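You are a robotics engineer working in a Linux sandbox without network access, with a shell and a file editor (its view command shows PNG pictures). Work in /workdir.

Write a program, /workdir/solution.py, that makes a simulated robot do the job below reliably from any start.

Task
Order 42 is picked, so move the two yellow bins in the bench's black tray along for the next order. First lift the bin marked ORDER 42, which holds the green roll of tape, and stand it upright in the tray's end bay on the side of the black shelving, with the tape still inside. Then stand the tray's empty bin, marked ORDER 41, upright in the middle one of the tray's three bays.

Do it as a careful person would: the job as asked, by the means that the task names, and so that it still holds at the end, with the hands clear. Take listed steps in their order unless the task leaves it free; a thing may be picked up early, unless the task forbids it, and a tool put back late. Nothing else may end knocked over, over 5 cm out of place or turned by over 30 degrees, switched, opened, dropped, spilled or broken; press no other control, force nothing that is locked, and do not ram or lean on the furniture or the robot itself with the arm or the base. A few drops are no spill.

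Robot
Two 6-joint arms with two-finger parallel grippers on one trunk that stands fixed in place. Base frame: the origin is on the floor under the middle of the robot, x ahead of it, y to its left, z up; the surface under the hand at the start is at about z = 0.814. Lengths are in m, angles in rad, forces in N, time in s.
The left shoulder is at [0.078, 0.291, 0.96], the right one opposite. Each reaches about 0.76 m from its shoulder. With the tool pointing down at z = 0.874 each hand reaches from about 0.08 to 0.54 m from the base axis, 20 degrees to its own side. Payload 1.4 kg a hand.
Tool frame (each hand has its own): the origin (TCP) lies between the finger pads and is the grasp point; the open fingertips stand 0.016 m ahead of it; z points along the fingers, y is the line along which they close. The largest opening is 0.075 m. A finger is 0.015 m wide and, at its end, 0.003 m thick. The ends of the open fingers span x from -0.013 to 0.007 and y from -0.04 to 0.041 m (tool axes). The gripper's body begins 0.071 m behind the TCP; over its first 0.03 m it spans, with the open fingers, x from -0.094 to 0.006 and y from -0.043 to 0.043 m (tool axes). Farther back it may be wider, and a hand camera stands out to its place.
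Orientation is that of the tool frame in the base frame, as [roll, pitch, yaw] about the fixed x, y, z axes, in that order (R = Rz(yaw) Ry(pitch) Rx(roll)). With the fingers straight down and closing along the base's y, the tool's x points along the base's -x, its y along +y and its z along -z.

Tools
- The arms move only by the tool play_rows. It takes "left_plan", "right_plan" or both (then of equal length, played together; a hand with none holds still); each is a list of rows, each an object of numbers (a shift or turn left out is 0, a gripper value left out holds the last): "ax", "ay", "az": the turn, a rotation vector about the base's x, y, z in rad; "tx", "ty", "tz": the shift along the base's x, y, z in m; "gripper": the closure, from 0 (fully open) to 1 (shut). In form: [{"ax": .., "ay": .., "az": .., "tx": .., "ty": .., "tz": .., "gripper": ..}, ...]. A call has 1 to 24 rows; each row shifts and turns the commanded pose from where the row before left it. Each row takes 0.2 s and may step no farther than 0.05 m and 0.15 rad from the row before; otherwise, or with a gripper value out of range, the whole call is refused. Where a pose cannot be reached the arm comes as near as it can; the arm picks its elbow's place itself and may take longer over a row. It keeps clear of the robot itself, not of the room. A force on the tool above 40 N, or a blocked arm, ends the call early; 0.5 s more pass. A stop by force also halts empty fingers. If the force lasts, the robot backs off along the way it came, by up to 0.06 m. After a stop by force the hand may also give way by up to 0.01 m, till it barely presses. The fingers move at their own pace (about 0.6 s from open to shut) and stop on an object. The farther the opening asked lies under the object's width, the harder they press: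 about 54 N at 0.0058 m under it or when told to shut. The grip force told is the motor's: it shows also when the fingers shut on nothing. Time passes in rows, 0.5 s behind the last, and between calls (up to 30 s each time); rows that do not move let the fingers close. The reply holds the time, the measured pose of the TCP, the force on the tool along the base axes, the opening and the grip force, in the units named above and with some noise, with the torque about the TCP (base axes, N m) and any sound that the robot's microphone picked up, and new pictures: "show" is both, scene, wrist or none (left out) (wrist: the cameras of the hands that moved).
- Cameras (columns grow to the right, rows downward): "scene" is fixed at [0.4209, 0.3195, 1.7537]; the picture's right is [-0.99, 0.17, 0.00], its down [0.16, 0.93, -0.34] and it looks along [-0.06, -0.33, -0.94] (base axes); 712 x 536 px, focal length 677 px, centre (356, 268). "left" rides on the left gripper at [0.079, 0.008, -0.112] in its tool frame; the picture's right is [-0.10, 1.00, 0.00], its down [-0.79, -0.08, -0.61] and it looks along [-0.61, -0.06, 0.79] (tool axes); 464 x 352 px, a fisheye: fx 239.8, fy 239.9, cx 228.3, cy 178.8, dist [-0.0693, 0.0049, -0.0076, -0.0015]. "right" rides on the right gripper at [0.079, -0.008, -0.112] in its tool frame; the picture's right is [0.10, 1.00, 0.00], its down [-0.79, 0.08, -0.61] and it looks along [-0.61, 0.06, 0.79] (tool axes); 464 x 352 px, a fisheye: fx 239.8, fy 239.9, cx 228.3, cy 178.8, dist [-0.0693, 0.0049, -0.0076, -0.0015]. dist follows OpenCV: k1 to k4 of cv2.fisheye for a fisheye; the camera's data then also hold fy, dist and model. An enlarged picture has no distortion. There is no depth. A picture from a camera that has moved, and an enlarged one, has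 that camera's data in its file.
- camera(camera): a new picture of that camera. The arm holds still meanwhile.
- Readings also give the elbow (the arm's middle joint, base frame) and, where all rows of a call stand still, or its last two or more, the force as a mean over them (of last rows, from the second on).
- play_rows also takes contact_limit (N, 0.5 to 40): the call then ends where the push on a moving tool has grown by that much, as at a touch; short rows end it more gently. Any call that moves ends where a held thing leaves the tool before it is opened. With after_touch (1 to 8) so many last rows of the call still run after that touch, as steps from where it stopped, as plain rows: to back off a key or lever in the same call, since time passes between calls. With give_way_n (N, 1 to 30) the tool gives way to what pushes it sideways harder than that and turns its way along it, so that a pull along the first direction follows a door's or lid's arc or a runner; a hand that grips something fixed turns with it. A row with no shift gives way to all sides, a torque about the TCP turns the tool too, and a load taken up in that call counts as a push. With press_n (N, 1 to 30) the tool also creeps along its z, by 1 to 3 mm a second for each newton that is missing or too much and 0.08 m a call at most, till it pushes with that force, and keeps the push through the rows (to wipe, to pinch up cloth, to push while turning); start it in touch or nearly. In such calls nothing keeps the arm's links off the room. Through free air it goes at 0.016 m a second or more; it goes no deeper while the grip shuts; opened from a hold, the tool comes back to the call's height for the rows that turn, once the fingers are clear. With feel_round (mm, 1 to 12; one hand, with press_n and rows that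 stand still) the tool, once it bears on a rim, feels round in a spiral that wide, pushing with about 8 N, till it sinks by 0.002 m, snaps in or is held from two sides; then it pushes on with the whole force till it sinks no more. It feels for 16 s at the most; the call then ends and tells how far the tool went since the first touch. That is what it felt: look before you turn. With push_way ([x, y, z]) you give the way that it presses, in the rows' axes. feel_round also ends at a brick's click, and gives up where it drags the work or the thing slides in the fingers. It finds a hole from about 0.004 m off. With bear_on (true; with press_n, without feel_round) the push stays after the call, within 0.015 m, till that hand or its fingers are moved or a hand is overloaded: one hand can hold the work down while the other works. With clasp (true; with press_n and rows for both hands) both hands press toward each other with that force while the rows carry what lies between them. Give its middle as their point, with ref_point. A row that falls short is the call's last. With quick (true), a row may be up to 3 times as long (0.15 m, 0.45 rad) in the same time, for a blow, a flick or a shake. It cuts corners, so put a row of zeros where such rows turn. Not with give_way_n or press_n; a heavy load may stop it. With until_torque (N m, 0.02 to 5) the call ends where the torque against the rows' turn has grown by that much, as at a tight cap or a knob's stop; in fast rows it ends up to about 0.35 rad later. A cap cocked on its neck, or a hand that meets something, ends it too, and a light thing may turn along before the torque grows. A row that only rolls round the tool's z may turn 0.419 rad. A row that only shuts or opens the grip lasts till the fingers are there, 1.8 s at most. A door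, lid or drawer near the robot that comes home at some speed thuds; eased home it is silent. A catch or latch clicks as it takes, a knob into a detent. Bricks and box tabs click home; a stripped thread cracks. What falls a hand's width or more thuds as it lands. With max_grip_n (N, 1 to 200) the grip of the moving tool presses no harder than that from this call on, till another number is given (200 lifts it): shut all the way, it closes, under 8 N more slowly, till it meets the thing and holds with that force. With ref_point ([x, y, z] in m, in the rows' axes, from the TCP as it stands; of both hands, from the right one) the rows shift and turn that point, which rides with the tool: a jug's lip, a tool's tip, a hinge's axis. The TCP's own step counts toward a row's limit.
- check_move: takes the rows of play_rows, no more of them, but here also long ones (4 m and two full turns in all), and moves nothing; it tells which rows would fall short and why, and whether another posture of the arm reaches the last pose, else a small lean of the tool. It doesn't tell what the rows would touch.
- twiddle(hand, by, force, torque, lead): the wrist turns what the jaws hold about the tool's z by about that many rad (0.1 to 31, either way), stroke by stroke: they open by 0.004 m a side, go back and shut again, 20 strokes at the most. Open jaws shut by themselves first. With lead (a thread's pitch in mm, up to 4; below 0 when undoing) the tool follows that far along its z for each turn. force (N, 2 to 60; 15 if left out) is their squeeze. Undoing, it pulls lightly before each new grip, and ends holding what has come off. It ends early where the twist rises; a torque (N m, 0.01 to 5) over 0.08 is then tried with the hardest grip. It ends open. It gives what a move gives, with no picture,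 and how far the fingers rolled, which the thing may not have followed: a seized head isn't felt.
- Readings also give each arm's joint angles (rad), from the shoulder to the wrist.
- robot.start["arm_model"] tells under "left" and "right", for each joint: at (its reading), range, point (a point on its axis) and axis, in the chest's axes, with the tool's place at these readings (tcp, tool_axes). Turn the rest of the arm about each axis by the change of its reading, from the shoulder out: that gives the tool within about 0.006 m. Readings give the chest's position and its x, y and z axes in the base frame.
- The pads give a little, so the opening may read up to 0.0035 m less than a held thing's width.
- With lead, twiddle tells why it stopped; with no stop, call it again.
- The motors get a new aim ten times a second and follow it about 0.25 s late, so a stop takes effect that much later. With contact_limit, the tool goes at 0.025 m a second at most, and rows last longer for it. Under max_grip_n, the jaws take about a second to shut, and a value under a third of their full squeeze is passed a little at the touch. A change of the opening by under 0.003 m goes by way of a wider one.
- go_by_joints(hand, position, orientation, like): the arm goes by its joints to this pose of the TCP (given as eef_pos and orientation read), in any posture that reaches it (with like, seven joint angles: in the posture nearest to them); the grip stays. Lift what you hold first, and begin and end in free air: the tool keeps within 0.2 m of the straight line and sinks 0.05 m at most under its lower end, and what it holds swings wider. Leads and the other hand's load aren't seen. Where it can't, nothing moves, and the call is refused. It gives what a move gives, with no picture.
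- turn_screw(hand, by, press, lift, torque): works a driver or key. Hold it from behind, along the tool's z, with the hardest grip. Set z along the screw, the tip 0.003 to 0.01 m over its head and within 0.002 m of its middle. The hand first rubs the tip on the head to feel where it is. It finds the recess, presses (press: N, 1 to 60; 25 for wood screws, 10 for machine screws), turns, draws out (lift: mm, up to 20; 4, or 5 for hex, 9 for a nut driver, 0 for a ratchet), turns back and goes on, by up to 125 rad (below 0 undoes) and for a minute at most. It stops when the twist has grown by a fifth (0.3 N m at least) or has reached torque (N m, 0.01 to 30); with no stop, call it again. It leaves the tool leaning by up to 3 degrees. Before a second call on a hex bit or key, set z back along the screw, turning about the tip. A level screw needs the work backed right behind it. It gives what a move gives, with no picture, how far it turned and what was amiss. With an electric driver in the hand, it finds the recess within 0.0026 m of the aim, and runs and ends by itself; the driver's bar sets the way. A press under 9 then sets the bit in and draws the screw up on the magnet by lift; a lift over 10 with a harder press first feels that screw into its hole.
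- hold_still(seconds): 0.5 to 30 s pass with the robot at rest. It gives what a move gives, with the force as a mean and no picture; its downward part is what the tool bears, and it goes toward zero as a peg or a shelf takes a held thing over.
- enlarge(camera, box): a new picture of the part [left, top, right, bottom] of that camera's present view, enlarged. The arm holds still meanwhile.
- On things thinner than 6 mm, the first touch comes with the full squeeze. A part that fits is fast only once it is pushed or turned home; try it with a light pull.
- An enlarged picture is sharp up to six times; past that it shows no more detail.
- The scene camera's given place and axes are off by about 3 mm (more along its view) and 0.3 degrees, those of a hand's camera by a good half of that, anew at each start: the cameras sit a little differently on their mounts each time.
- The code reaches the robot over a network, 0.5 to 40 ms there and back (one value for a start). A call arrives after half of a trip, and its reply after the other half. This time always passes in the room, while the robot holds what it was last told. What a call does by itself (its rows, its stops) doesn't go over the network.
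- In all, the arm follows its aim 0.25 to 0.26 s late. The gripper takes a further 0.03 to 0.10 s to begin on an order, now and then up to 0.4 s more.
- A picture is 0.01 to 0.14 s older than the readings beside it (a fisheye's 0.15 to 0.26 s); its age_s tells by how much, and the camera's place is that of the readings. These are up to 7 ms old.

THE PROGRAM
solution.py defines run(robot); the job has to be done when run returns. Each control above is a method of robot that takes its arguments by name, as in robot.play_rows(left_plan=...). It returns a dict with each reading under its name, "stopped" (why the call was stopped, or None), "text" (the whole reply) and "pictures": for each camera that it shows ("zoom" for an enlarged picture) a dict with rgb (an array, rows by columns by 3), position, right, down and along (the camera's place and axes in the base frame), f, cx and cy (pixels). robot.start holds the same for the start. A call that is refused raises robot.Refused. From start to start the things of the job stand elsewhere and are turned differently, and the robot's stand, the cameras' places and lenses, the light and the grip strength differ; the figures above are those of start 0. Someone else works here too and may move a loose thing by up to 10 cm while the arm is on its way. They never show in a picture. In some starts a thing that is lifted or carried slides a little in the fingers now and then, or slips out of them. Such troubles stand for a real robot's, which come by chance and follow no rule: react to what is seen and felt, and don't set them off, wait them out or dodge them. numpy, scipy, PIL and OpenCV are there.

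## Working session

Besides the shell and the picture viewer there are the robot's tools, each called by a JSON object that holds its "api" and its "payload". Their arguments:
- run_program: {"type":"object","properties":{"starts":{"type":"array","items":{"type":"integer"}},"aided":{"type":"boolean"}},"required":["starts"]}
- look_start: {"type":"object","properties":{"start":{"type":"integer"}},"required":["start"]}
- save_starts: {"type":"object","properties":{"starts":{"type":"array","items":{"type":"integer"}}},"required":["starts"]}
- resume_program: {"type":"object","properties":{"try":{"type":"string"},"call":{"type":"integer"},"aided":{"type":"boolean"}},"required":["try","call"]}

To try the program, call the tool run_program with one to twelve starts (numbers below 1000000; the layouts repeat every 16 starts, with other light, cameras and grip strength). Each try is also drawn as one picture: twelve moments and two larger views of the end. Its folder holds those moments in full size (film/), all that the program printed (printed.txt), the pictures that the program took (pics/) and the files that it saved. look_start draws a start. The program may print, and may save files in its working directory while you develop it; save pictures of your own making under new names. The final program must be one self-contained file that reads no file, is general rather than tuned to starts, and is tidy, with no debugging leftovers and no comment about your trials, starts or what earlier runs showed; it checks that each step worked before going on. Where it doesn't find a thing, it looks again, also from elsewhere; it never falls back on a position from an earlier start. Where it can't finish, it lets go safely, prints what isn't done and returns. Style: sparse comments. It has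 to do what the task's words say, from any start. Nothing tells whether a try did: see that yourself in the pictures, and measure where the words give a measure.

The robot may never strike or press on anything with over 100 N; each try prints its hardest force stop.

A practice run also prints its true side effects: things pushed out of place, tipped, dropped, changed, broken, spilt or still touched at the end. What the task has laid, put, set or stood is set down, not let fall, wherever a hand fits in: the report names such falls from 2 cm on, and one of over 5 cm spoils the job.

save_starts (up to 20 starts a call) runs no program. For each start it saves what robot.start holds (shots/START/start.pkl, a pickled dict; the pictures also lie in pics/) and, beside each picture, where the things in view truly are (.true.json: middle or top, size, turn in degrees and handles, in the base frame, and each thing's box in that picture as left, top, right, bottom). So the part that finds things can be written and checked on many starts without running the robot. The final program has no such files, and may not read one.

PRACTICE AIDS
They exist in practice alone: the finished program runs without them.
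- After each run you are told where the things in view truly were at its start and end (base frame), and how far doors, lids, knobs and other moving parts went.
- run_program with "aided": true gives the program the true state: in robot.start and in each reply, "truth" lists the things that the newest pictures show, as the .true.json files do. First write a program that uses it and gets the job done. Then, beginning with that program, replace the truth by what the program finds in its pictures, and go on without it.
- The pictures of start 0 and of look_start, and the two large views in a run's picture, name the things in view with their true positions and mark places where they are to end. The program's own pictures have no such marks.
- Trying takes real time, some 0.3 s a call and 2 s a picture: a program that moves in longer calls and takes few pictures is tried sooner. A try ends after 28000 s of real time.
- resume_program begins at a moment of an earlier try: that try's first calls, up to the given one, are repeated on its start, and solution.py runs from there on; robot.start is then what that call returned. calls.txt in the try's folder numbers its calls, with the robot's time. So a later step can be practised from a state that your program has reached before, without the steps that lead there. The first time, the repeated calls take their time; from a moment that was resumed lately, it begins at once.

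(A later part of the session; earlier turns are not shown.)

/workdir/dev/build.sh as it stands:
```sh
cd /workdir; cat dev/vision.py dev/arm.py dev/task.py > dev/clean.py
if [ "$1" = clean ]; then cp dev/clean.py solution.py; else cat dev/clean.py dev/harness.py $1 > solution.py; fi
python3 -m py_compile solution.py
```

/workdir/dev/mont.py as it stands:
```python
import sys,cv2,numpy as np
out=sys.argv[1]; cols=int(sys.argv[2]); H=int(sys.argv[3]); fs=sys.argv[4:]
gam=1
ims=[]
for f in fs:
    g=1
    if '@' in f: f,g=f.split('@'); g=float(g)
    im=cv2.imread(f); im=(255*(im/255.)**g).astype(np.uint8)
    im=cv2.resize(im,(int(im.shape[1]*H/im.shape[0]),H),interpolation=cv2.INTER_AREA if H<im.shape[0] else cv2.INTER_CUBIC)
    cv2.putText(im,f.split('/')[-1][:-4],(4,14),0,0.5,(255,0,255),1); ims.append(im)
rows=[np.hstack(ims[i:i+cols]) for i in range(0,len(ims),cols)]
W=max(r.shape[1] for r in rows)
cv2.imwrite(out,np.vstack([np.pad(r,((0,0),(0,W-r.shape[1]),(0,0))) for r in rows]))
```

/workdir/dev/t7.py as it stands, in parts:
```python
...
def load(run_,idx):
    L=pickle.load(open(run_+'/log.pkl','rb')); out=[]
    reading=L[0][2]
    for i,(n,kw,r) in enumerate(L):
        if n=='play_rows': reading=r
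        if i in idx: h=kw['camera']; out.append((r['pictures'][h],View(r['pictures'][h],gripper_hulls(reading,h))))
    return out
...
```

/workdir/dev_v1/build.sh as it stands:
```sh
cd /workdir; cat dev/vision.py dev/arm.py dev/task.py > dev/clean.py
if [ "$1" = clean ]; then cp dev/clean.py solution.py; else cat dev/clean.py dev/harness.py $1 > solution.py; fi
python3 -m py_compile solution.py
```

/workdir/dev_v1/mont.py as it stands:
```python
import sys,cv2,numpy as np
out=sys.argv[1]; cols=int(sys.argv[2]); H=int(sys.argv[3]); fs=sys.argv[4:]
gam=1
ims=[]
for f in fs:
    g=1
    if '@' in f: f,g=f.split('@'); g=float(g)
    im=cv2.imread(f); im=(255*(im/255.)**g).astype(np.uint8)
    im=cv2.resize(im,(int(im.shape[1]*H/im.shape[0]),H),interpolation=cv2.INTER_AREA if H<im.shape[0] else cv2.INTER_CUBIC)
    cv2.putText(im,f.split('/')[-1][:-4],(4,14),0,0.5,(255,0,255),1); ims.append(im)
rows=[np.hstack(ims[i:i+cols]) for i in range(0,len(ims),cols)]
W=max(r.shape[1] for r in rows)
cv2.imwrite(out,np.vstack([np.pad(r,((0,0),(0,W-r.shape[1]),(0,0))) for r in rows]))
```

{"api": "run_program", "payload": {"starts": [1608,1609,1610,1611,1612,1613,1614,1615]}}

```text
start 1608: the program ran to its end; ended at 87 s after 87 calls; force stops 0; side effects: none; picture: runs/015_start1608/film.png
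truly, at the start (base frame, m): parts bin middle [0.505, 0.016, 0.877], turned -89.0 degrees; right tray bay top [0.533, -0.156, 0.814], turned -90.0 degrees; parts bin middle [0.507, 0.183, 0.877], turned -90.0 degrees; middle tray bay top [0.533, 0.013, 0.814], turned -90.0 degrees; insulating tape middle [0.492, 0.016, 0.827], turned -90.0 degrees
truly, at the end (base frame, m): parts bin middle [0.535, -0.158, 0.877], turned -90.0 degrees; right tray bay top [0.533, -0.156, 0.814], turned -90.0 degrees; parts bin middle [0.534, 0.01, 0.877], turned -90.0 degrees; middle tray bay top [0.533, 0.013, 0.814], turned -90.0 degrees; insulating tape middle [0.521, -0.158, 0.827], turned -91.0 degrees; parts bin middle [0.22, -0.683, 1.061], turned -179.0 degrees
truly, parts that move: clamp lever turns from 0 (shut) to 75 (open) degrees: 0 at the start, 0 to 0 on the way, 0 at the end
Done: ORDER 42 stands in the end bay with its tape, and ORDER 41 in the middle bay.

start 1609: the program ran to its end; ended at 97 s after 93 calls; force stops 0; side effects: none; picture: runs/015_start1609/film.png
truly, at the start (base frame, m): parts bin middle [0.498, 0.016, 0.877], turned -89.0 degrees; right tray bay top [0.533, -0.156, 0.814], turned -90.0 degrees; parts bin middle [0.499, 0.183, 0.877], turned -90.0 degrees; middle tray bay top [0.533, 0.012, 0.814], turned -90.0 degrees; insulating tape middle [0.484, 0.016, 0.827], turned -90.0 degrees
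truly, at the end (base frame, m): parts bin middle [0.537, -0.154, 0.877], turned -90.0 degrees; right tray bay top [0.533, -0.156, 0.814], turned -90.0 degrees; parts bin middle [0.534, 0.011, 0.877], turned -90.0 degrees; middle tray bay top [0.533, 0.012, 0.814], turned -90.0 degrees; parts bin middle [0.22, -0.683, 1.061], turned -179.0 degrees; insulating tape middle [0.523, -0.153, 0.827], turned -91.0 degrees
truly, parts that move: clamp lever turns from 0 (shut) to 75 (open) degrees: 0 at the start, 0 to 0 on the way, 0 at the end
Looking again: ORDER 41 is not where the hand expected it.
Done: ORDER 42 stands in the end bay with its tape, and ORDER 41 in the middle bay.

start 1610: the program ran to its end; ended at 89 s after 86 calls; force stops 0; side effects: none; picture: runs/015_start1610/film.png
truly, at the start (base frame, m): parts bin middle [0.465, 0.066, 0.877], turned -89.0 degrees; right tray bay top [0.433, -0.106, 0.814], turned -90.0 degrees; parts bin middle [0.467, 0.233, 0.877], turned -90.0 degrees; middle tray bay top [0.433, 0.062, 0.814], turned -90.0 degrees; insulating tape middle [0.451, 0.066, 0.827], turned -90.0 degrees
truly, at the end (base frame, m): parts bin middle [0.436, -0.106, 0.877], turned -90.0 degrees; right tray bay top [0.433, -0.106, 0.814], turned -90.0 degrees; parts bin middle [0.436, 0.063, 0.877], turned -90.0 degrees; middle tray bay top [0.433, 0.062, 0.814], turned -90.0 degrees; insulating tape middle [0.423, -0.106, 0.827], turned -91.0 degrees; parts bin middle [0.12, -0.633, 1.061], turned -179.0 degrees
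truly, parts that move: clamp lever turns from 0 (shut) to 75 (open) degrees: 0 at the start, 0 to 0 on the way, 0 at the end; tablet holder slides from 0 (shut) to 60 (open) mm: -0 at the start, -0 to -0 on the way, -0 at the end
Done: ORDER 42 stands in the end bay with its tape, and ORDER 41 in the middle bay.

start 1611: the program ran to its end; ended at 83 s after 80 calls; force stops 0; side effects: none; picture: runs/015_start1611/film.png
truly, at the start (base frame, m): parts bin middle [0.537, 0.066, 0.877], turned -89.0 degrees; right tray bay top [0.533, -0.106, 0.814], turned -90.0 degrees; parts bin middle [0.538, 0.233, 0.877], turned -90.0 degrees; middle tray bay top [0.533, 0.062, 0.814], turned -90.0 degrees; insulating tape middle [0.523, 0.066, 0.827], turned -90.0 degrees
truly, at the end (base frame, m): parts bin middle [0.537, -0.106, 0.877], turned -90.0 degrees; right tray bay top [0.533, -0.106, 0.814], turned -90.0 degrees; parts bin middle [0.536, 0.058, 0.877], turned -90.0 degrees; middle tray bay top [0.533, 0.062, 0.814], turned -90.0 degrees; parts bin middle [0.22, -0.633, 1.061], turned -179.0 degrees; insulating tape middle [0.523, -0.106, 0.827], turned -91.0 degrees
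truly, parts that move: clamp lever turns from 0 (shut) to 75 (open) degrees: 0 at the start, 0 to 0 on the way, 0 at the end
Done: ORDER 42 stands in the end bay with its tape, and ORDER 41 in the middle bay.

start 1612: the program ran to its end; ended at 86 s after 84 calls; force stops 0; side effects: none; picture: runs/015_start1612/film.png
truly, at the start (base frame, m): parts bin middle [0.512, -0.034, 0.877], turned -89.0 degrees; right tray bay top [0.483, -0.206, 0.814], turned -90.0 degrees; parts bin middle [0.514, 0.133, 0.877], turned -90.0 degrees; middle tray bay top [0.483, -0.038, 0.814], turned -90.0 degrees; insulating tape middle [0.499, -0.034, 0.827], turned -90.0 degrees
truly, at the end (base frame, m): parts bin middle [0.487, -0.206, 0.877], turned -90.0 degrees; right tray bay top [0.483, -0.206, 0.814], turned -90.0 degrees; parts bin middle [0.489, -0.043, 0.877], turned -90.0 degrees; middle tray bay top [0.483, -0.038, 0.814], turned -90.0 degrees; insulating tape middle [0.474, -0.206, 0.827], turned -91.0 degrees
truly, parts that move: clamp lever turns from 0 (shut) to 75 (open) degrees: 0 at the start, 0 to 0 on the way, 0 at the end; tablet holder slides from 0 (shut) to 60 (open) mm: -0 at the start, -0 to -0 on the way, -0 at the end
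Done: ORDER 42 stands in the end bay with its tape, and ORDER 41 in the middle bay.

start 1613: the program ran to its end; ended at 103 s after 96 calls; force stops 0; side effects: none; picture: runs/015_start1613/film.png
truly, at the start (base frame, m): parts bin middle [0.573, 0.066, 0.877], turned -89.0 degrees; right tray bay top [0.533, -0.106, 0.814], turned -90.0 degrees; parts bin middle [0.574, 0.233, 0.877], turned -90.0 degrees; middle tray bay top [0.533, 0.062, 0.814], turned -90.0 degrees; insulating tape middle [0.559, 0.066, 0.827], turned -90.0 degrees
truly, at the end (base frame, m): parts bin middle [0.54, -0.103, 0.877], turned -90.0 degrees; right tray bay top [0.533, -0.106, 0.814], turned -90.0 degrees; parts bin middle [0.535, 0.062, 0.877], turned -90.0 degrees; middle tray bay top [0.533, 0.062, 0.814], turned -90.0 degrees; parts bin middle [0.22, -0.633, 1.061], turned -179.0 degrees; insulating tape middle [0.527, -0.103, 0.827], turned -90.0 degrees
truly, parts that move: clamp lever turns from 0 (shut) to 75 (open) degrees: 0 at the start, 0 to 0 on the way, 0 at the end
Done: ORDER 42 stands in the end bay with its tape, and ORDER 41 in the middle bay.

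start 1614: the program ran to its end; ended at 96 s after 96 calls; force stops 0; side effects: none; picture: runs/015_start1614/film.png
truly, at the start (base frame, m): parts bin middle [0.454, 0.016, 0.877], turned -89.0 degrees; right tray bay top [0.433, -0.156, 0.814], turned -90.0 degrees; parts bin middle [0.455, 0.183, 0.877], turned -90.0 degrees; middle tray bay top [0.433, 0.012, 0.814], turned -90.0 degrees; insulating tape middle [0.44, 0.016, 0.827], turned -90.0 degrees
truly, at the end (base frame, m): parts bin middle [0.436, -0.159, 0.877], turned -89.0 degrees; right tray bay top [0.433, -0.156, 0.814], turned -90.0 degrees; parts bin middle [0.437, 0.009, 0.877], turned -90.0 degrees; middle tray bay top [0.433, 0.012, 0.814], turned -90.0 degrees; insulating tape middle [0.423, -0.16, 0.827], turned -90.0 degrees
truly, parts that move: clamp lever turns from 0 (shut) to 75 (open) degrees: 0 at the start, 0 to 0 on the way, 0 at the end; tablet holder slides from 0 (shut) to 60 (open) mm: -0 at the start, -0 to -0 on the way, -0 at the end
Looking again: ORDER 41 is not where the hand expected it.
Done: ORDER 42 stands in the end bay with its tape, and ORDER 41 in the middle bay.

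start 1615: the program ran to its end; ended at 148 s after 137 calls; force stops 0; side effects: none; picture: runs/015_start1615/film.png
truly, at the start (base frame, m): parts bin middle [0.529, -0.034, 0.877], turned -89.0 degrees; right tray bay top [0.483, -0.206, 0.814], turned -90.0 degrees; parts bin middle [0.531, 0.133, 0.877], turned -90.0 degrees; middle tray bay top [0.483, -0.038, 0.814], turned -90.0 degrees; insulating tape middle [0.516, -0.034, 0.827], turned -90.0 degrees
truly, at the end (base frame, m): parts bin middle [0.484, -0.208, 0.877], turned -91.0 degrees; right tray bay top [0.483, -0.206, 0.814], turned -90.0 degrees; parts bin middle [0.48, -0.036, 0.877], turned -88.0 degrees; middle tray bay top [0.483, -0.038, 0.814], turned -90.0 degrees; insulating tape middle [0.47, -0.209, 0.827], turned -91.0 degrees
truly, parts that move: clamp lever turns from 0 (shut) to 75 (open) degrees: 0 at the start, 0 to 0 on the way, 0 at the end; tablet holder slides from 0 (shut) to 60 (open) mm: -0 at the start, -0 to -0 on the way, -0 at the end
Looking again: ORDER 41 cannot be made out in the fingers.
Looking again: ORDER 41 is not where the hand expected it.
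Done: ORDER 42 stands in the end bay with its tape, and ORDER 41 in the middle bay.
```

View /workdir/runs/014_start1602/film.png

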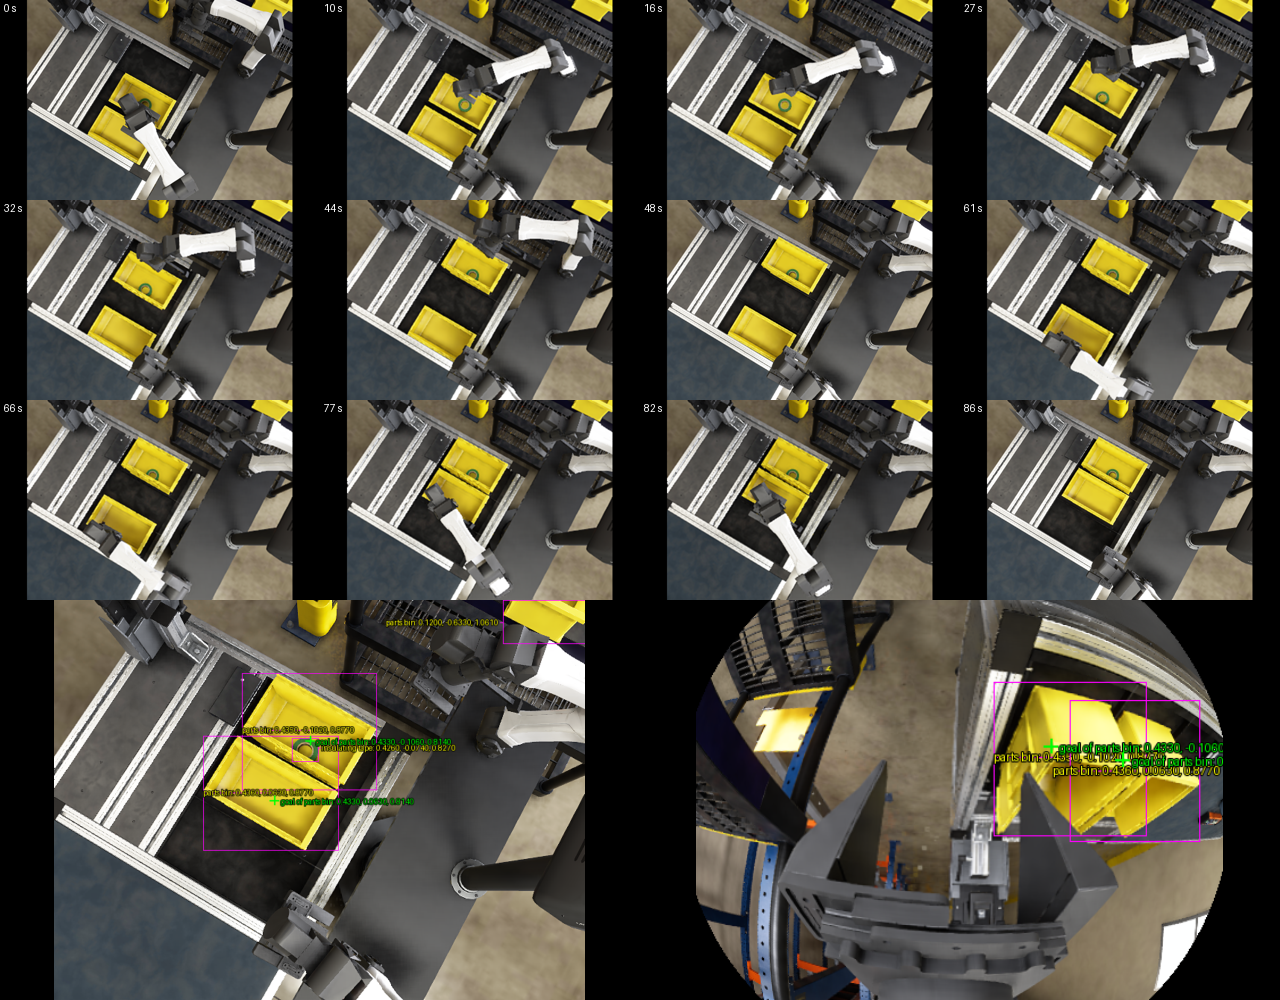

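```bash
cd /workdir && python3 - <<'EOF'
import pickle,glob,numpy as np
for r in sorted(glob.glob('runs/01[0-3]_*')):
    L=pickle.load(open(r+'/log.pkl','rb'))
    E=np.array([x[2]['right_elbow'] for x in L if 'right_elbow' in x[2]]); T=np.array([x[2]['right_eef_pos'] for x in L if 'right_elbow' in x[2]])
    sh=[t['centre'] for x in L for t in x[2].get('truth') or [] if t['name']=='parts bin' and t['centre'][2]>1]
    print(r[5:],'elbow min y',E[E[:,1].argmin()],'tcp min y',T[:,1].min(),'shelf bin',sh[:1])
EOF
sed -n 55,140p runs/015_start1615/calls.txt | cut -c1-110 | awk 'NR%1==0' | head -70; ls runs/015_start1615/pics | grep png | tr '\n' ' '
```

```text
010_start0 elbow min y [-0.0679 -0.3206  1.1785] tcp min y -0.2801 shelf bin []
010_start1 elbow min y [-0.067  -0.3208  1.1769] tcp min y -0.2785 shelf bin []
010_start10 elbow min y [-0.0684 -0.3194  1.1781] tcp min y -0.2806 shelf bin []
010_start15 elbow min y [-0.0705 -0.3227  1.1766] tcp min y -0.281 shelf bin []
010_start4 elbow min y [-0.0688 -0.3232  1.1757] tcp min y -0.2809 shelf bin []
010_start5 elbow min y [-0.0705 -0.322   1.1724] tcp min y -0.2795 shelf bin []
010_start6 elbow min y [-0.0675 -0.3196  1.176 ] tcp min y -0.2803 shelf bin []
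010_start7 elbow min y [-0.0701 -0.3215  1.1744] tcp min y -0.2806 shelf bin []
011_start16 elbow min y [-0.0696 -0.3213  1.1769] tcp min y -0.2801 shelf bin []
011_start18 elbow min y [-0.0696 -0.3223  1.1757] tcp min y -0.3026 shelf bin []
011_start21 elbow min y [-0.0684 -0.32    1.1775] tcp min y -0.28 shelf bin []
011_start23 elbow min y [-0.0687 -0.3214  1.1761] tcp min y -0.2811 shelf bin []
011_start28 elbow min y [-0.0708 -0.325   1.1755] tcp min y -0.2788 shelf bin []
011_start29 elbow min y [-0.07   -0.321   1.1784] tcp min y -0.2808 shelf bin []
012_start32 elbow min y [-0.0697 -0.3219  1.1767] tcp min y -0.3067 shelf bin []
012_start35 elbow min y [-0.0682 -0.3222  1.173 ] tcp min y -0.3059 shelf bin []
012_start43 elbow min y [-0.073  -0.3223  1.1739] tcp min y -0.3063 shelf bin []
012_start45 elbow min y [-0.07   -0.3244  1.1771] tcp min y -0.3071 shelf bin []
013_start39 elbow min y [-0.0714 -0.3239  1.1774] tcp min y -0.2792 shelf bin []
013_start48 elbow min y [-0.0708 -0.3229  1.1755] tcp min y -0.2799 shelf bin []
013_start50 elbow min y [-0.0568 -0.3237  1.1838] tcp min y -0.2979 shelf bin []
013_start53 elbow min y [-0.0683 -0.3216  1.1765] tcp min y -0.2806 shelf bin []
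013_start55 elbow min y [-0.0692 -0.3213  1.1741] tcp min y -0.28 shelf bin []
013_start60 elbow min y [-0.0696 -0.3226  1.1763] tcp min y -0.2814 shelf bin []
013_start61 elbow min y [-0.0716 -0.3219  1.1739] tcp min y -0.282 shelf bin []
013_start62 elbow min y [-0.0694 -0.3219  1.1772] tcp min y -0.2812 shelf bin []
55 56.2 s enlarge
56 56.4 s enlarge
57 58.9 s play_rows
58 58.9 s camera
59 59.8 s enlarge
60 61.9 s play_rows
61 64.8 s play_rows
62 64.8 s camera
63 65.6 s enlarge
64 67.0 s play_rows
65 68.5 s play_rows
66 68.6 s camera
67 70.1 s play_rows
68 71.5 s play_rows
69 72.8 s play_rows
70 72.8 s camera
71 73.1 s enlarge
72 74.6 s play_rows
73 74.6 s camera
74 74.9 s enlarge
75 76.3 s play_rows
76 76.4 s camera
77 76.7 s enlarge
78 78.9 s play_rows
79 80.2 s play_rows
80 81.5 s play_rows
81 83.9 s play_rows
82 86.1 s play_rows
83 87.2 s play_rows
84 89.7 s play_rows
85 89.7 s camera
86 90.0 s enlarge
87 90.2 s enlarge
88 93.1 s play_rows
89 93.1 s camera
90 94.1 s enlarge
91 96.1 s play_rows
92 99.0 s play_rows
93 99.1 s camera
94 99.2 s enlarge
95 100.6 s play_rows
96 102.1 s play_rows
97 102.2 s camera
98 103.9 s play_rows
99 105.3 s play_rows
100 106.6 s play_rows
101 107.9 s play_rows
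102 108.0 s camera
103 108.2 s enlarge
104 109.7 s play_rows
105 111.0 s play_rows
106 111.0 s camera
107 111.3 s enlarge
108 113.1 s play_rows
109 114.5 s play_rows
110 114.5 s camera
111 114.8 s enlarge
112 116.6 s play_rows
113 118.0 s play_rows
114 119.3 s play_rows
115 119.3 s camera
116 121.3 s play_rows
117 122.6 s play_rows
118 124.2 s play_rows
119 125.9 s play_rows
120 127.0 s play_rows
121 130.0 s play_rows
122 130.0 s camera
123 130.6 s enlarge
124 130.8 s enlarge
000_left.png 000_right.png 000_scene.png 003_scene.png 004_zoom.png 005_zoom.png 007_right.png 008_zoom.png 012_right.png 013_zoom.png 017_right.png 023_right.png 024_zoom.png 026_right.png 027_zoom.png 030_right.png 031_zoom.png 033_right.png 034_zoom.png 036_right.png 037_zoom.png 040_right.png 041_zoom.png 043_right.png 044_zoom.png 046_right.png 047_zoom.png 052_right.png 053_zoom.png 062_scene.png 063_zoom.png 064_zoom.png 066_right.png 067_zoom.png 071_right.png 072_zoom.png 076_right.png 081_right.png 082_zoom.png 084_right.png 085_zoom.png 087_right.png 088_zoom.png 099_scene.png 100_zoom.png 101_zoom.png 103_left.png 104_zoom.png 108_left.png 109_zoom.png 113_left.png 119_left.png 120_zoom.png 123_left.png 124_zoom.png 128_left.png 129_zoom.png 133_left.png 142_scene.png 143_zoom.png 144_zoom.png 146_left.png 147_zoom.png 151_left.png 157_scene.png 158_zoom.png 159_zoom.png 
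```

View /workdir/runs/015_start1615/film.png

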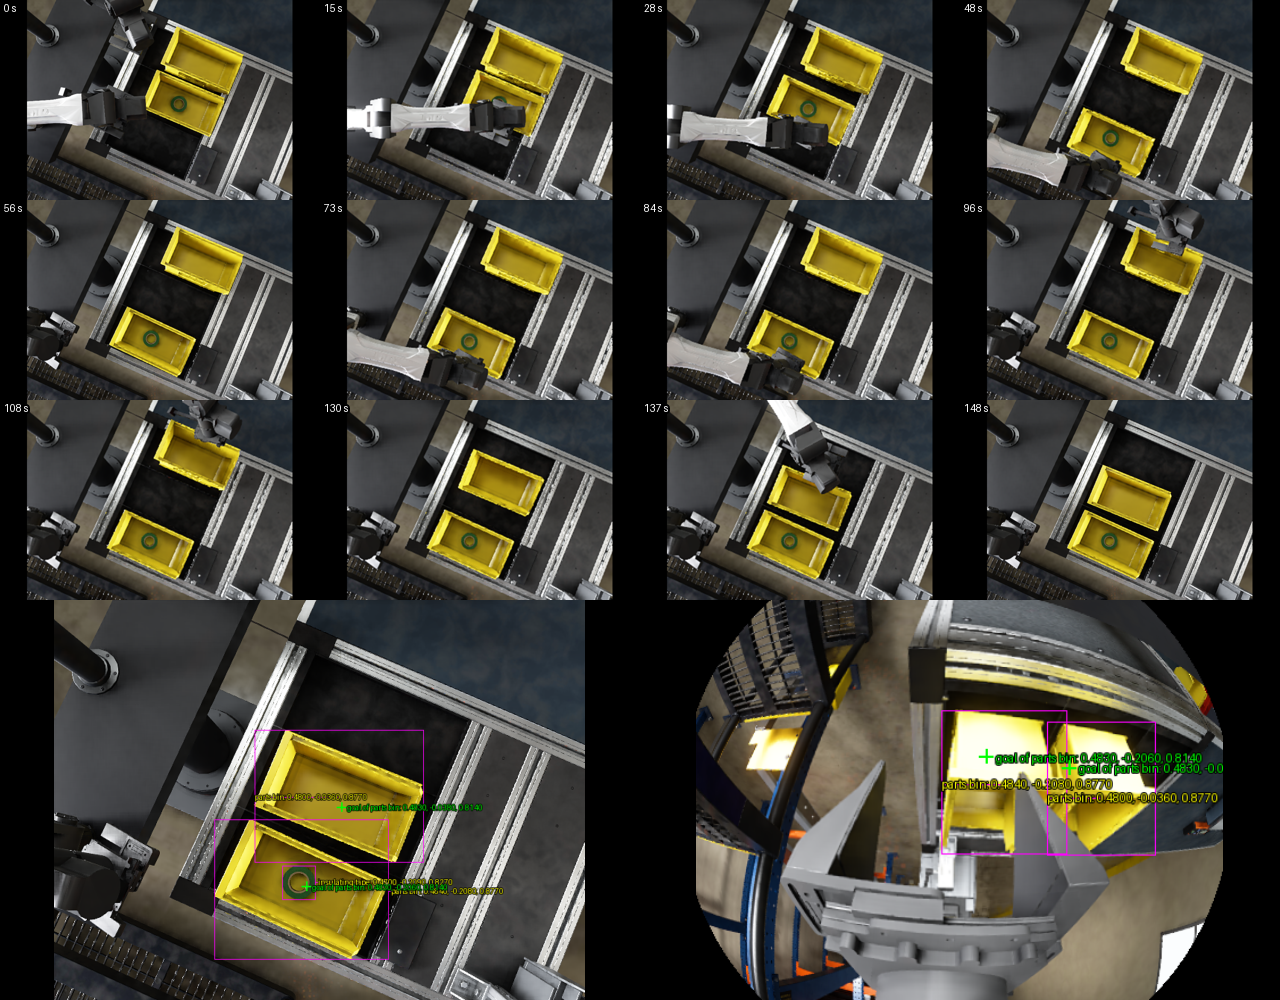

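```bash
cd /workdir && P=runs/015_start1615/pics; python3 dev/mont.py /tmp/m.png 5 300 $P/017_right.png $P/030_right.png $P/036_right.png $P/040_right.png $P/043_right.png $P/046_right.png $P/052_right.png $P/047_zoom.png $P/053_zoom.png $P/063_zoom.png  $P/113_left.png $P/123_left.png $P/128_left.png $P/133_left.png $P/142_scene.png $P/144_zoom.png $P/146_left.png $P/147_zoom.png $P/151_left.png $P/159_zoom.png; sed -n 20,54p runs/015_start1615/calls.txt | tr '\n' ';'; sed -n 124,140p runs/015_start1615/calls.txt | tr '\n' ';'
```

```text
20 23.7 s camera;21 24.0 s enlarge;22 25.5 s play_rows;23 25.6 s camera;24 25.9 s enlarge;25 27.8 s play_rows;26 27.8 s camera;27 28.1 s enlarge;28 29.9 s play_rows;29 29.9 s camera;30 30.2 s enlarge;31 32.1 s play_rows;32 32.1 s camera;33 32.4 s enlarge;34 34.9 s play_rows;35 35.0 s camera;36 35.3 s enlarge;37 37.4 s play_rows;38 37.4 s camera;39 37.7 s enlarge;40 39.4 s play_rows;41 39.4 s camera;42 39.7 s enlarge;43 41.9 s play_rows;44 43.2 s play_rows;45 44.5 s play_rows;46 44.6 s camera;47 44.9 s enlarge;48 47.8 s play_rows;49 49.1 s play_rows;50 50.3 s play_rows;51 52.4 s play_rows;52 53.5 s play_rows;53 55.9 s play_rows;54 55.9 s camera;124 130.8 s enlarge;125 133.6 s play_rows;126 133.7 s camera;127 134.5 s enlarge;128 137.2 s play_rows;129 140.1 s play_rows;130 140.1 s camera;131 142.0 s play_rows;132 143.8 s play_rows;133 144.9 s play_rows;134 148.0 s play_rows;135 148.1 s camera;136 148.3 s enlarge;137 148.5 s enlarge;
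```

View /tmp/m.png

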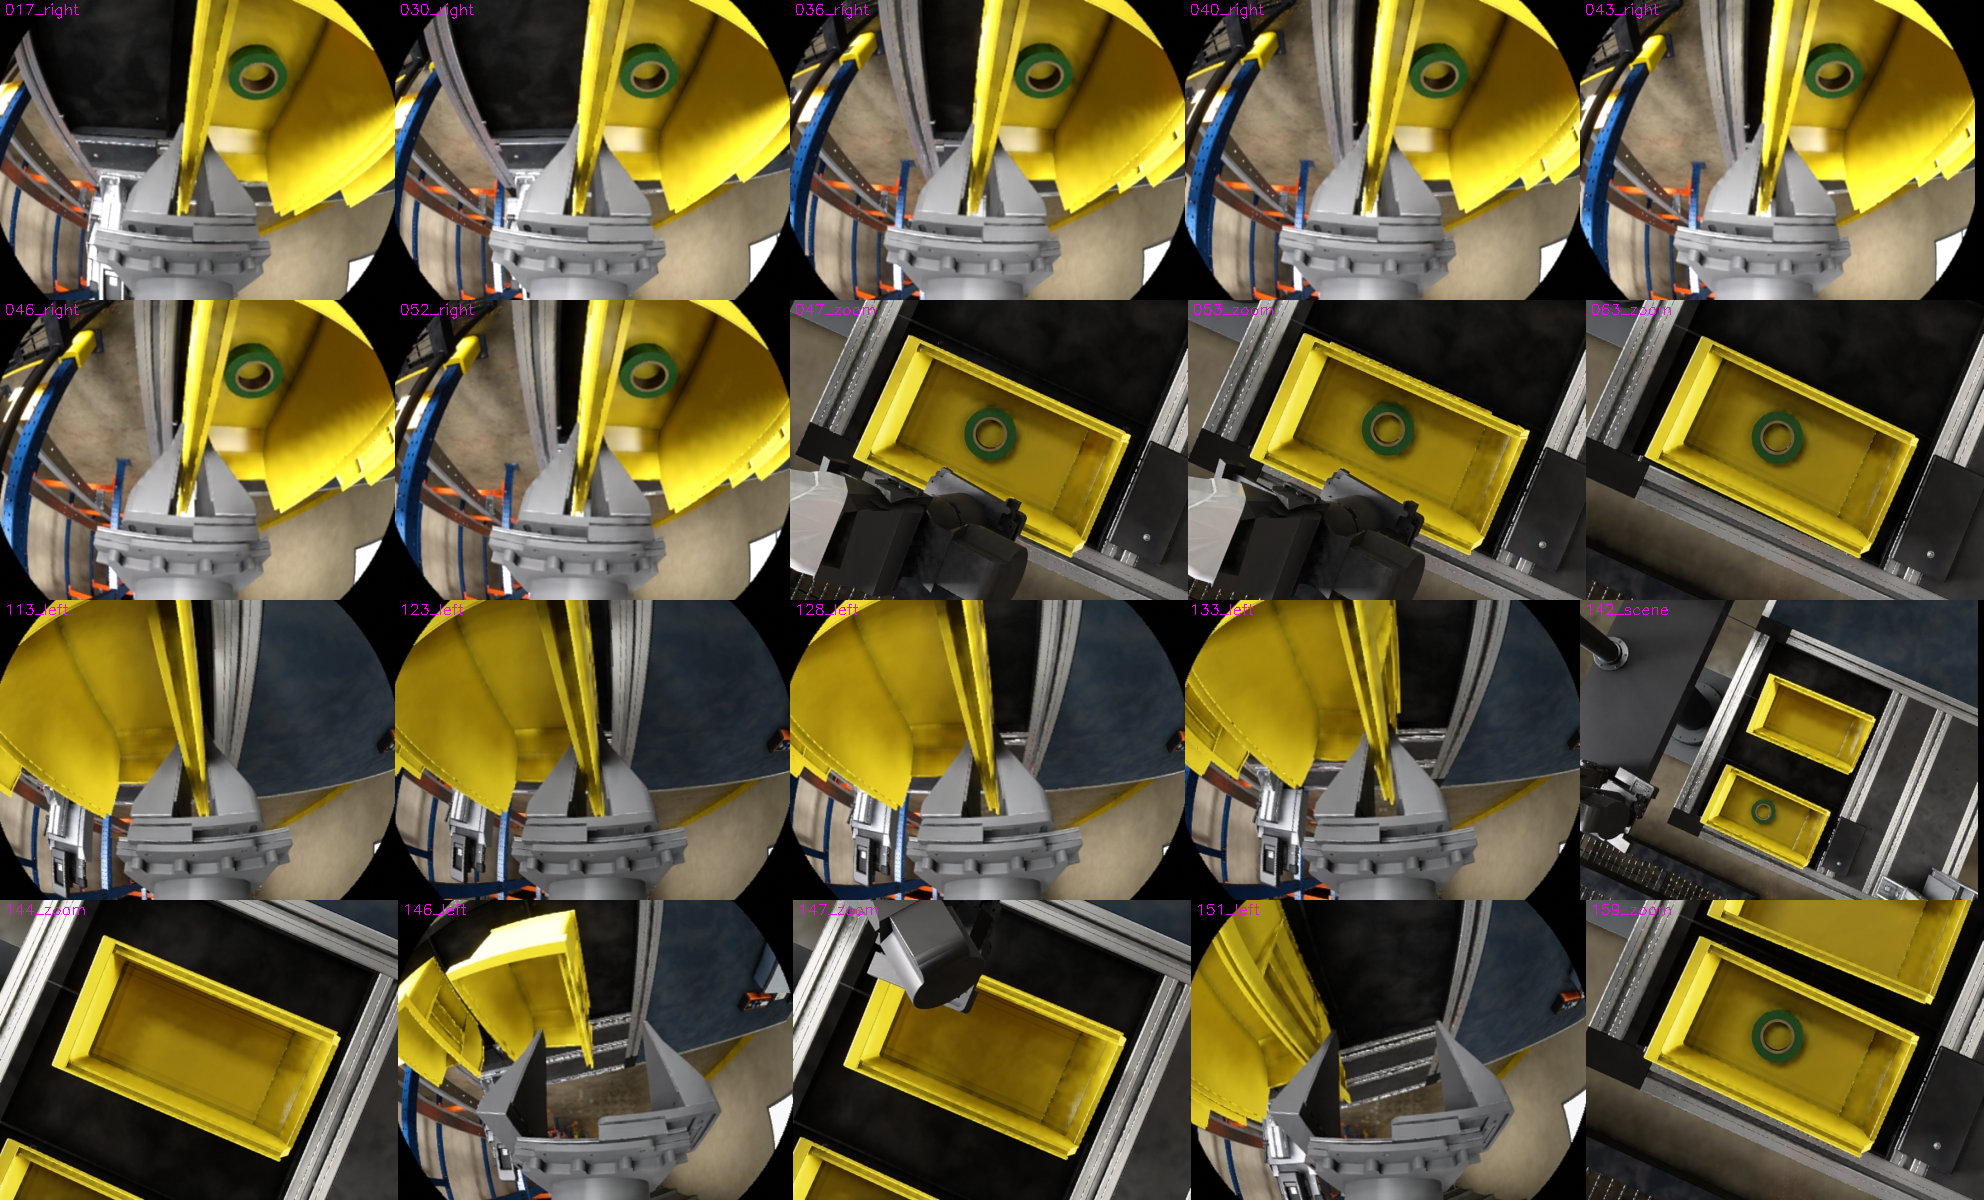

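```bash
cd /workdir && cp solution.py dev/clean_v2.py && cat > solution.py <<'EOF'
def run(robot):
    def show(r):
        print(r['time'], r['left_eef_pos'], r['left_force'], [(t['centre'], t['tilt']) for t in r.get('truth') or [] if t['name']=='parts bin' and t['centre'][2]<1])
    show(robot.start)
    show(robot.camera(camera='scene'))
    for k in range(4):
        show(robot.play_rows(left_plan=[{'tx':0.004,'tz':-0.005}]*2))
EOF
python3 - <<'EOF'
import json
for n in ('146_left','151_left'):
    d=json.load(open(f'/workdir/runs/015_start1615/pics/{n}.json')); print(n,{k:d[k] for k in d if k in('position','along','age_s')})
EOF
ls runs/015_start1615/film
```

```text
146_left {'position': [0.2814, 0.088, 1.1227], 'along': [0.8563, 0.0475, -0.5143], 'age_s': 0.239}
151_left {'position': [0.37, 0.0794, 1.0186], 'along': [0.8515, 0.0867, -0.5172], 'age_s': 0.233}
00_0s.png
01_15s.png
02_28s.png
03_48s.png
04_56s.png
05_73s.png
06_84s.png
07_96s.png
08_108s.png
09_130s.png
10_137s.png
11_148s.png
```

{"api": "resume_program", "payload": {"try": "015_start1615", "call": 127, "aided": true}}

```text
start 1615: the program crashed; ended at 134 s after 1 calls; force stops 0; side effects: none; picture: runs/016_start1615/film.png
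truly, at the start (base frame, m): parts bin middle [0.529, -0.034, 0.877], turned -89.0 degrees; right tray bay top [0.483, -0.206, 0.814], turned -90.0 degrees; parts bin middle [0.531, 0.133, 0.877], turned -90.0 degrees; middle tray bay top [0.483, -0.038, 0.814], turned -90.0 degrees; insulating tape middle [0.516, -0.034, 0.827], turned -90.0 degrees
truly, at the end (base frame, m): parts bin middle [0.477, -0.207, 0.877], turned -90.0 degrees; right tray bay top [0.483, -0.206, 0.814], turned -90.0 degrees; parts bin middle [0.494, 0.036, 0.891], turned -89.0 degrees; middle tray bay top [0.483, -0.038, 0.814], turned -90.0 degrees; insulating tape middle [0.463, -0.206, 0.827], turned -91.0 degrees
truly, parts that move: clamp lever turns from 0 (shut) to 75 (open) degrees: 0 at the start, 0 to 0 on the way, 0 at the end; tablet holder slides from 0 (shut) to 60 (open) mm: -0 at the start, -0 to -0 on the way, -0 at the end
133.5 [0.3969, 0.0964, 1.047] [-4.4, 4.5, -4.0] [([0.477, -0.207, 0.877], 0), ([0.494, 0.036, 0.891], 12)]
Traceback (most recent call last):
  File "solution.py", line 5, in run
    show(robot.camera(camera='scene'))
    ~~~~^^^^^^^^^^^^^^^^^^^^^^^^^^^^^^
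  File "solution.py", line 3, in show
    print(r['time'], r['left_eef_pos'], r['left_force'], [(t['centre'], t['tilt']) for t in r.get('truth') or [] if t['name']=='parts bin' and t['centre'][2]<1])
          ~^^^^^^^^
KeyError: 'time'
```

```bash
cd /workdir && cat > solution.py <<'EOF'
def run(robot):
    def show(r):
        print(r.get('time'), r.get('left_eef_pos'), r.get('left_force'), [(t['centre'], t['tilt']) for t in r.get('truth') or [] if t['name']=='parts bin' and t['centre'][2]<1])
    show(robot.start)
    for k in range(7):
        show(robot.play_rows(left_plan=[{'tx':0.004,'tz':-0.004}]*2))
EOF
```

```text
(no output)
```

{"api": "resume_program", "payload": {"try": "015_start1615", "call": 127, "aided": true}}

```text
start 1615: the program ran to its end; ended at 140 s after 7 calls; force stops 0; side effects: none; picture: runs/017_start1615/film.png
truly, at the start (base frame, m): parts bin middle [0.529, -0.034, 0.877], turned -89.0 degrees; right tray bay top [0.483, -0.206, 0.814], turned -90.0 degrees; parts bin middle [0.531, 0.133, 0.877], turned -90.0 degrees; middle tray bay top [0.483, -0.038, 0.814], turned -90.0 degrees; insulating tape middle [0.516, -0.034, 0.827], turned -90.0 degrees
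truly, at the end (base frame, m): parts bin middle [0.477, -0.207, 0.877], turned -90.0 degrees; right tray bay top [0.483, -0.206, 0.814], turned -90.0 degrees; parts bin middle [0.48, -0.036, 0.877], turned -91.0 degrees; middle tray bay top [0.483, -0.038, 0.814], turned -90.0 degrees; insulating tape middle [0.463, -0.206, 0.827], turned -91.0 degrees
133.5 [0.3969, 0.0964, 1.047] [-4.4, 4.5, -4.0] [([0.477, -0.207, 0.877], 0), ([0.494, 0.036, 0.891], 12)]
134.4 [0.4032, 0.0943, 1.04] [-3.9, 2.1, -0.5] [([0.477, -0.207, 0.877], 0), ([0.494, 0.036, 0.891], 12)]
135.4 [0.412, 0.0933, 1.0342] [-5.6, 3.9, -2.4] [([0.477, -0.207, 0.877], 0), ([0.494, 0.036, 0.891], 12)]
136.4 [0.4194, 0.094, 1.0267] [-2.2, 0.6, 0.4] [([0.477, -0.207, 0.877], 0), ([0.486, -0.007, 0.885], 7)]
137.3 [0.4277, 0.0945, 1.0189] [-2.8, 1.4, -0.3] [([0.477, -0.207, 0.877], 0), ([0.48, -0.036, 0.877], 0)]
138.2 [0.436, 0.0949, 1.0116] [-1.5, 1.0, 0.7] [([0.477, -0.207, 0.877], 0), ([0.48, -0.036, 0.877], 0)]
139.2 [0.4431, 0.0954, 1.0013] [-2.3, 1.3, -0.3] [([0.477, -0.207, 0.877], 0), ([0.48, -0.036, 0.877], 0)]
140.1 [0.4511, 0.0958, 0.994] [-2.0, 1.2, -0.5] [([0.477, -0.207, 0.877], 0), ([0.48, -0.036, 0.877], 0)]
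```

```bash
cd /workdir && sh dev/build.sh
```

```text
(no output)
```

{"api": "run_program", "payload": {"starts": [1615,1613], "aided": true}}

```text
start 1615: the program ran to its end; ended at 98 s after 98 calls; force stops 0; side effects: none; picture: runs/018_start1615/film.png
truly, at the start (base frame, m): parts bin middle [0.529, -0.034, 0.877], turned -89.0 degrees; right tray bay top [0.483, -0.206, 0.814], turned -90.0 degrees; parts bin middle [0.531, 0.133, 0.877], turned -90.0 degrees; middle tray bay top [0.483, -0.038, 0.814], turned -90.0 degrees; insulating tape middle [0.516, -0.034, 0.827], turned -90.0 degrees
truly, at the end (base frame, m): parts bin middle [0.484, -0.204, 0.877], turned -90.0 degrees; right tray bay top [0.483, -0.206, 0.814], turned -90.0 degrees; parts bin middle [0.487, -0.036, 0.877], turned -90.0 degrees; middle tray bay top [0.483, -0.038, 0.814], turned -90.0 degrees; insulating tape middle [0.47, -0.204, 0.827], turned -91.0 degrees
truly, parts that move: clamp lever turns from 0 (shut) to 75 (open) degrees: 0 at the start, 0 to 0 on the way, 0 at the end; tablet holder slides from 0 (shut) to 60 (open) mm: -0 at the start, -0 to -0 on the way, -0 at the end
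Done: ORDER 42 stands in the end bay with its tape, and ORDER 41 in the middle bay.

start 1613: the program ran to its end; ended at 170 s after 154 calls; force stops 0; side effects: none; picture: runs/018_start1613/film.png
truly, at the start (base frame, m): parts bin middle [0.573, 0.066, 0.877], turned -89.0 degrees; right tray bay top [0.533, -0.106, 0.814], turned -90.0 degrees; parts bin middle [0.574, 0.233, 0.877], turned -90.0 degrees; middle tray bay top [0.533, 0.062, 0.814], turned -90.0 degrees; insulating tape middle [0.559, 0.066, 0.827], turned -90.0 degrees
truly, at the end (base frame, m): parts bin middle [0.532, -0.102, 0.877], turned -90.0 degrees; right tray bay top [0.533, -0.106, 0.814], turned -90.0 degrees; parts bin middle [0.536, 0.061, 0.877], turned -89.0 degrees; middle tray bay top [0.533, 0.062, 0.814], turned -90.0 degrees; parts bin middle [0.22, -0.633, 1.061], turned -179.0 degrees; insulating tape middle [0.519, -0.092, 0.827], turned -91.0 degrees
truly, parts that move: clamp lever turns from 0 (shut) to 75 (open) degrees: 0 at the start, 0 to 0 on the way, 0 at the end; tablet holder slides from 0 (shut) to 60 (open) mm: -0 at the start, -0 to -0 on the way, -0 at the end
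track! #37 t=37 est [536 -67 895] y-0.7 t2.5 f14 TRUE d[ 0 -1  0] y0 t4 f12 err[-2 7 2 | -0.2 1.0 -2.6] lag[2 1 5 | -0.1 -0.7 0.1] gap11.7 L0.62 0.94
Looking again: ORDER 42 has slid to the fingertips.
Done: ORDER 42 stands in the end bay with its tape, and ORDER 41 in the middle bay.
```

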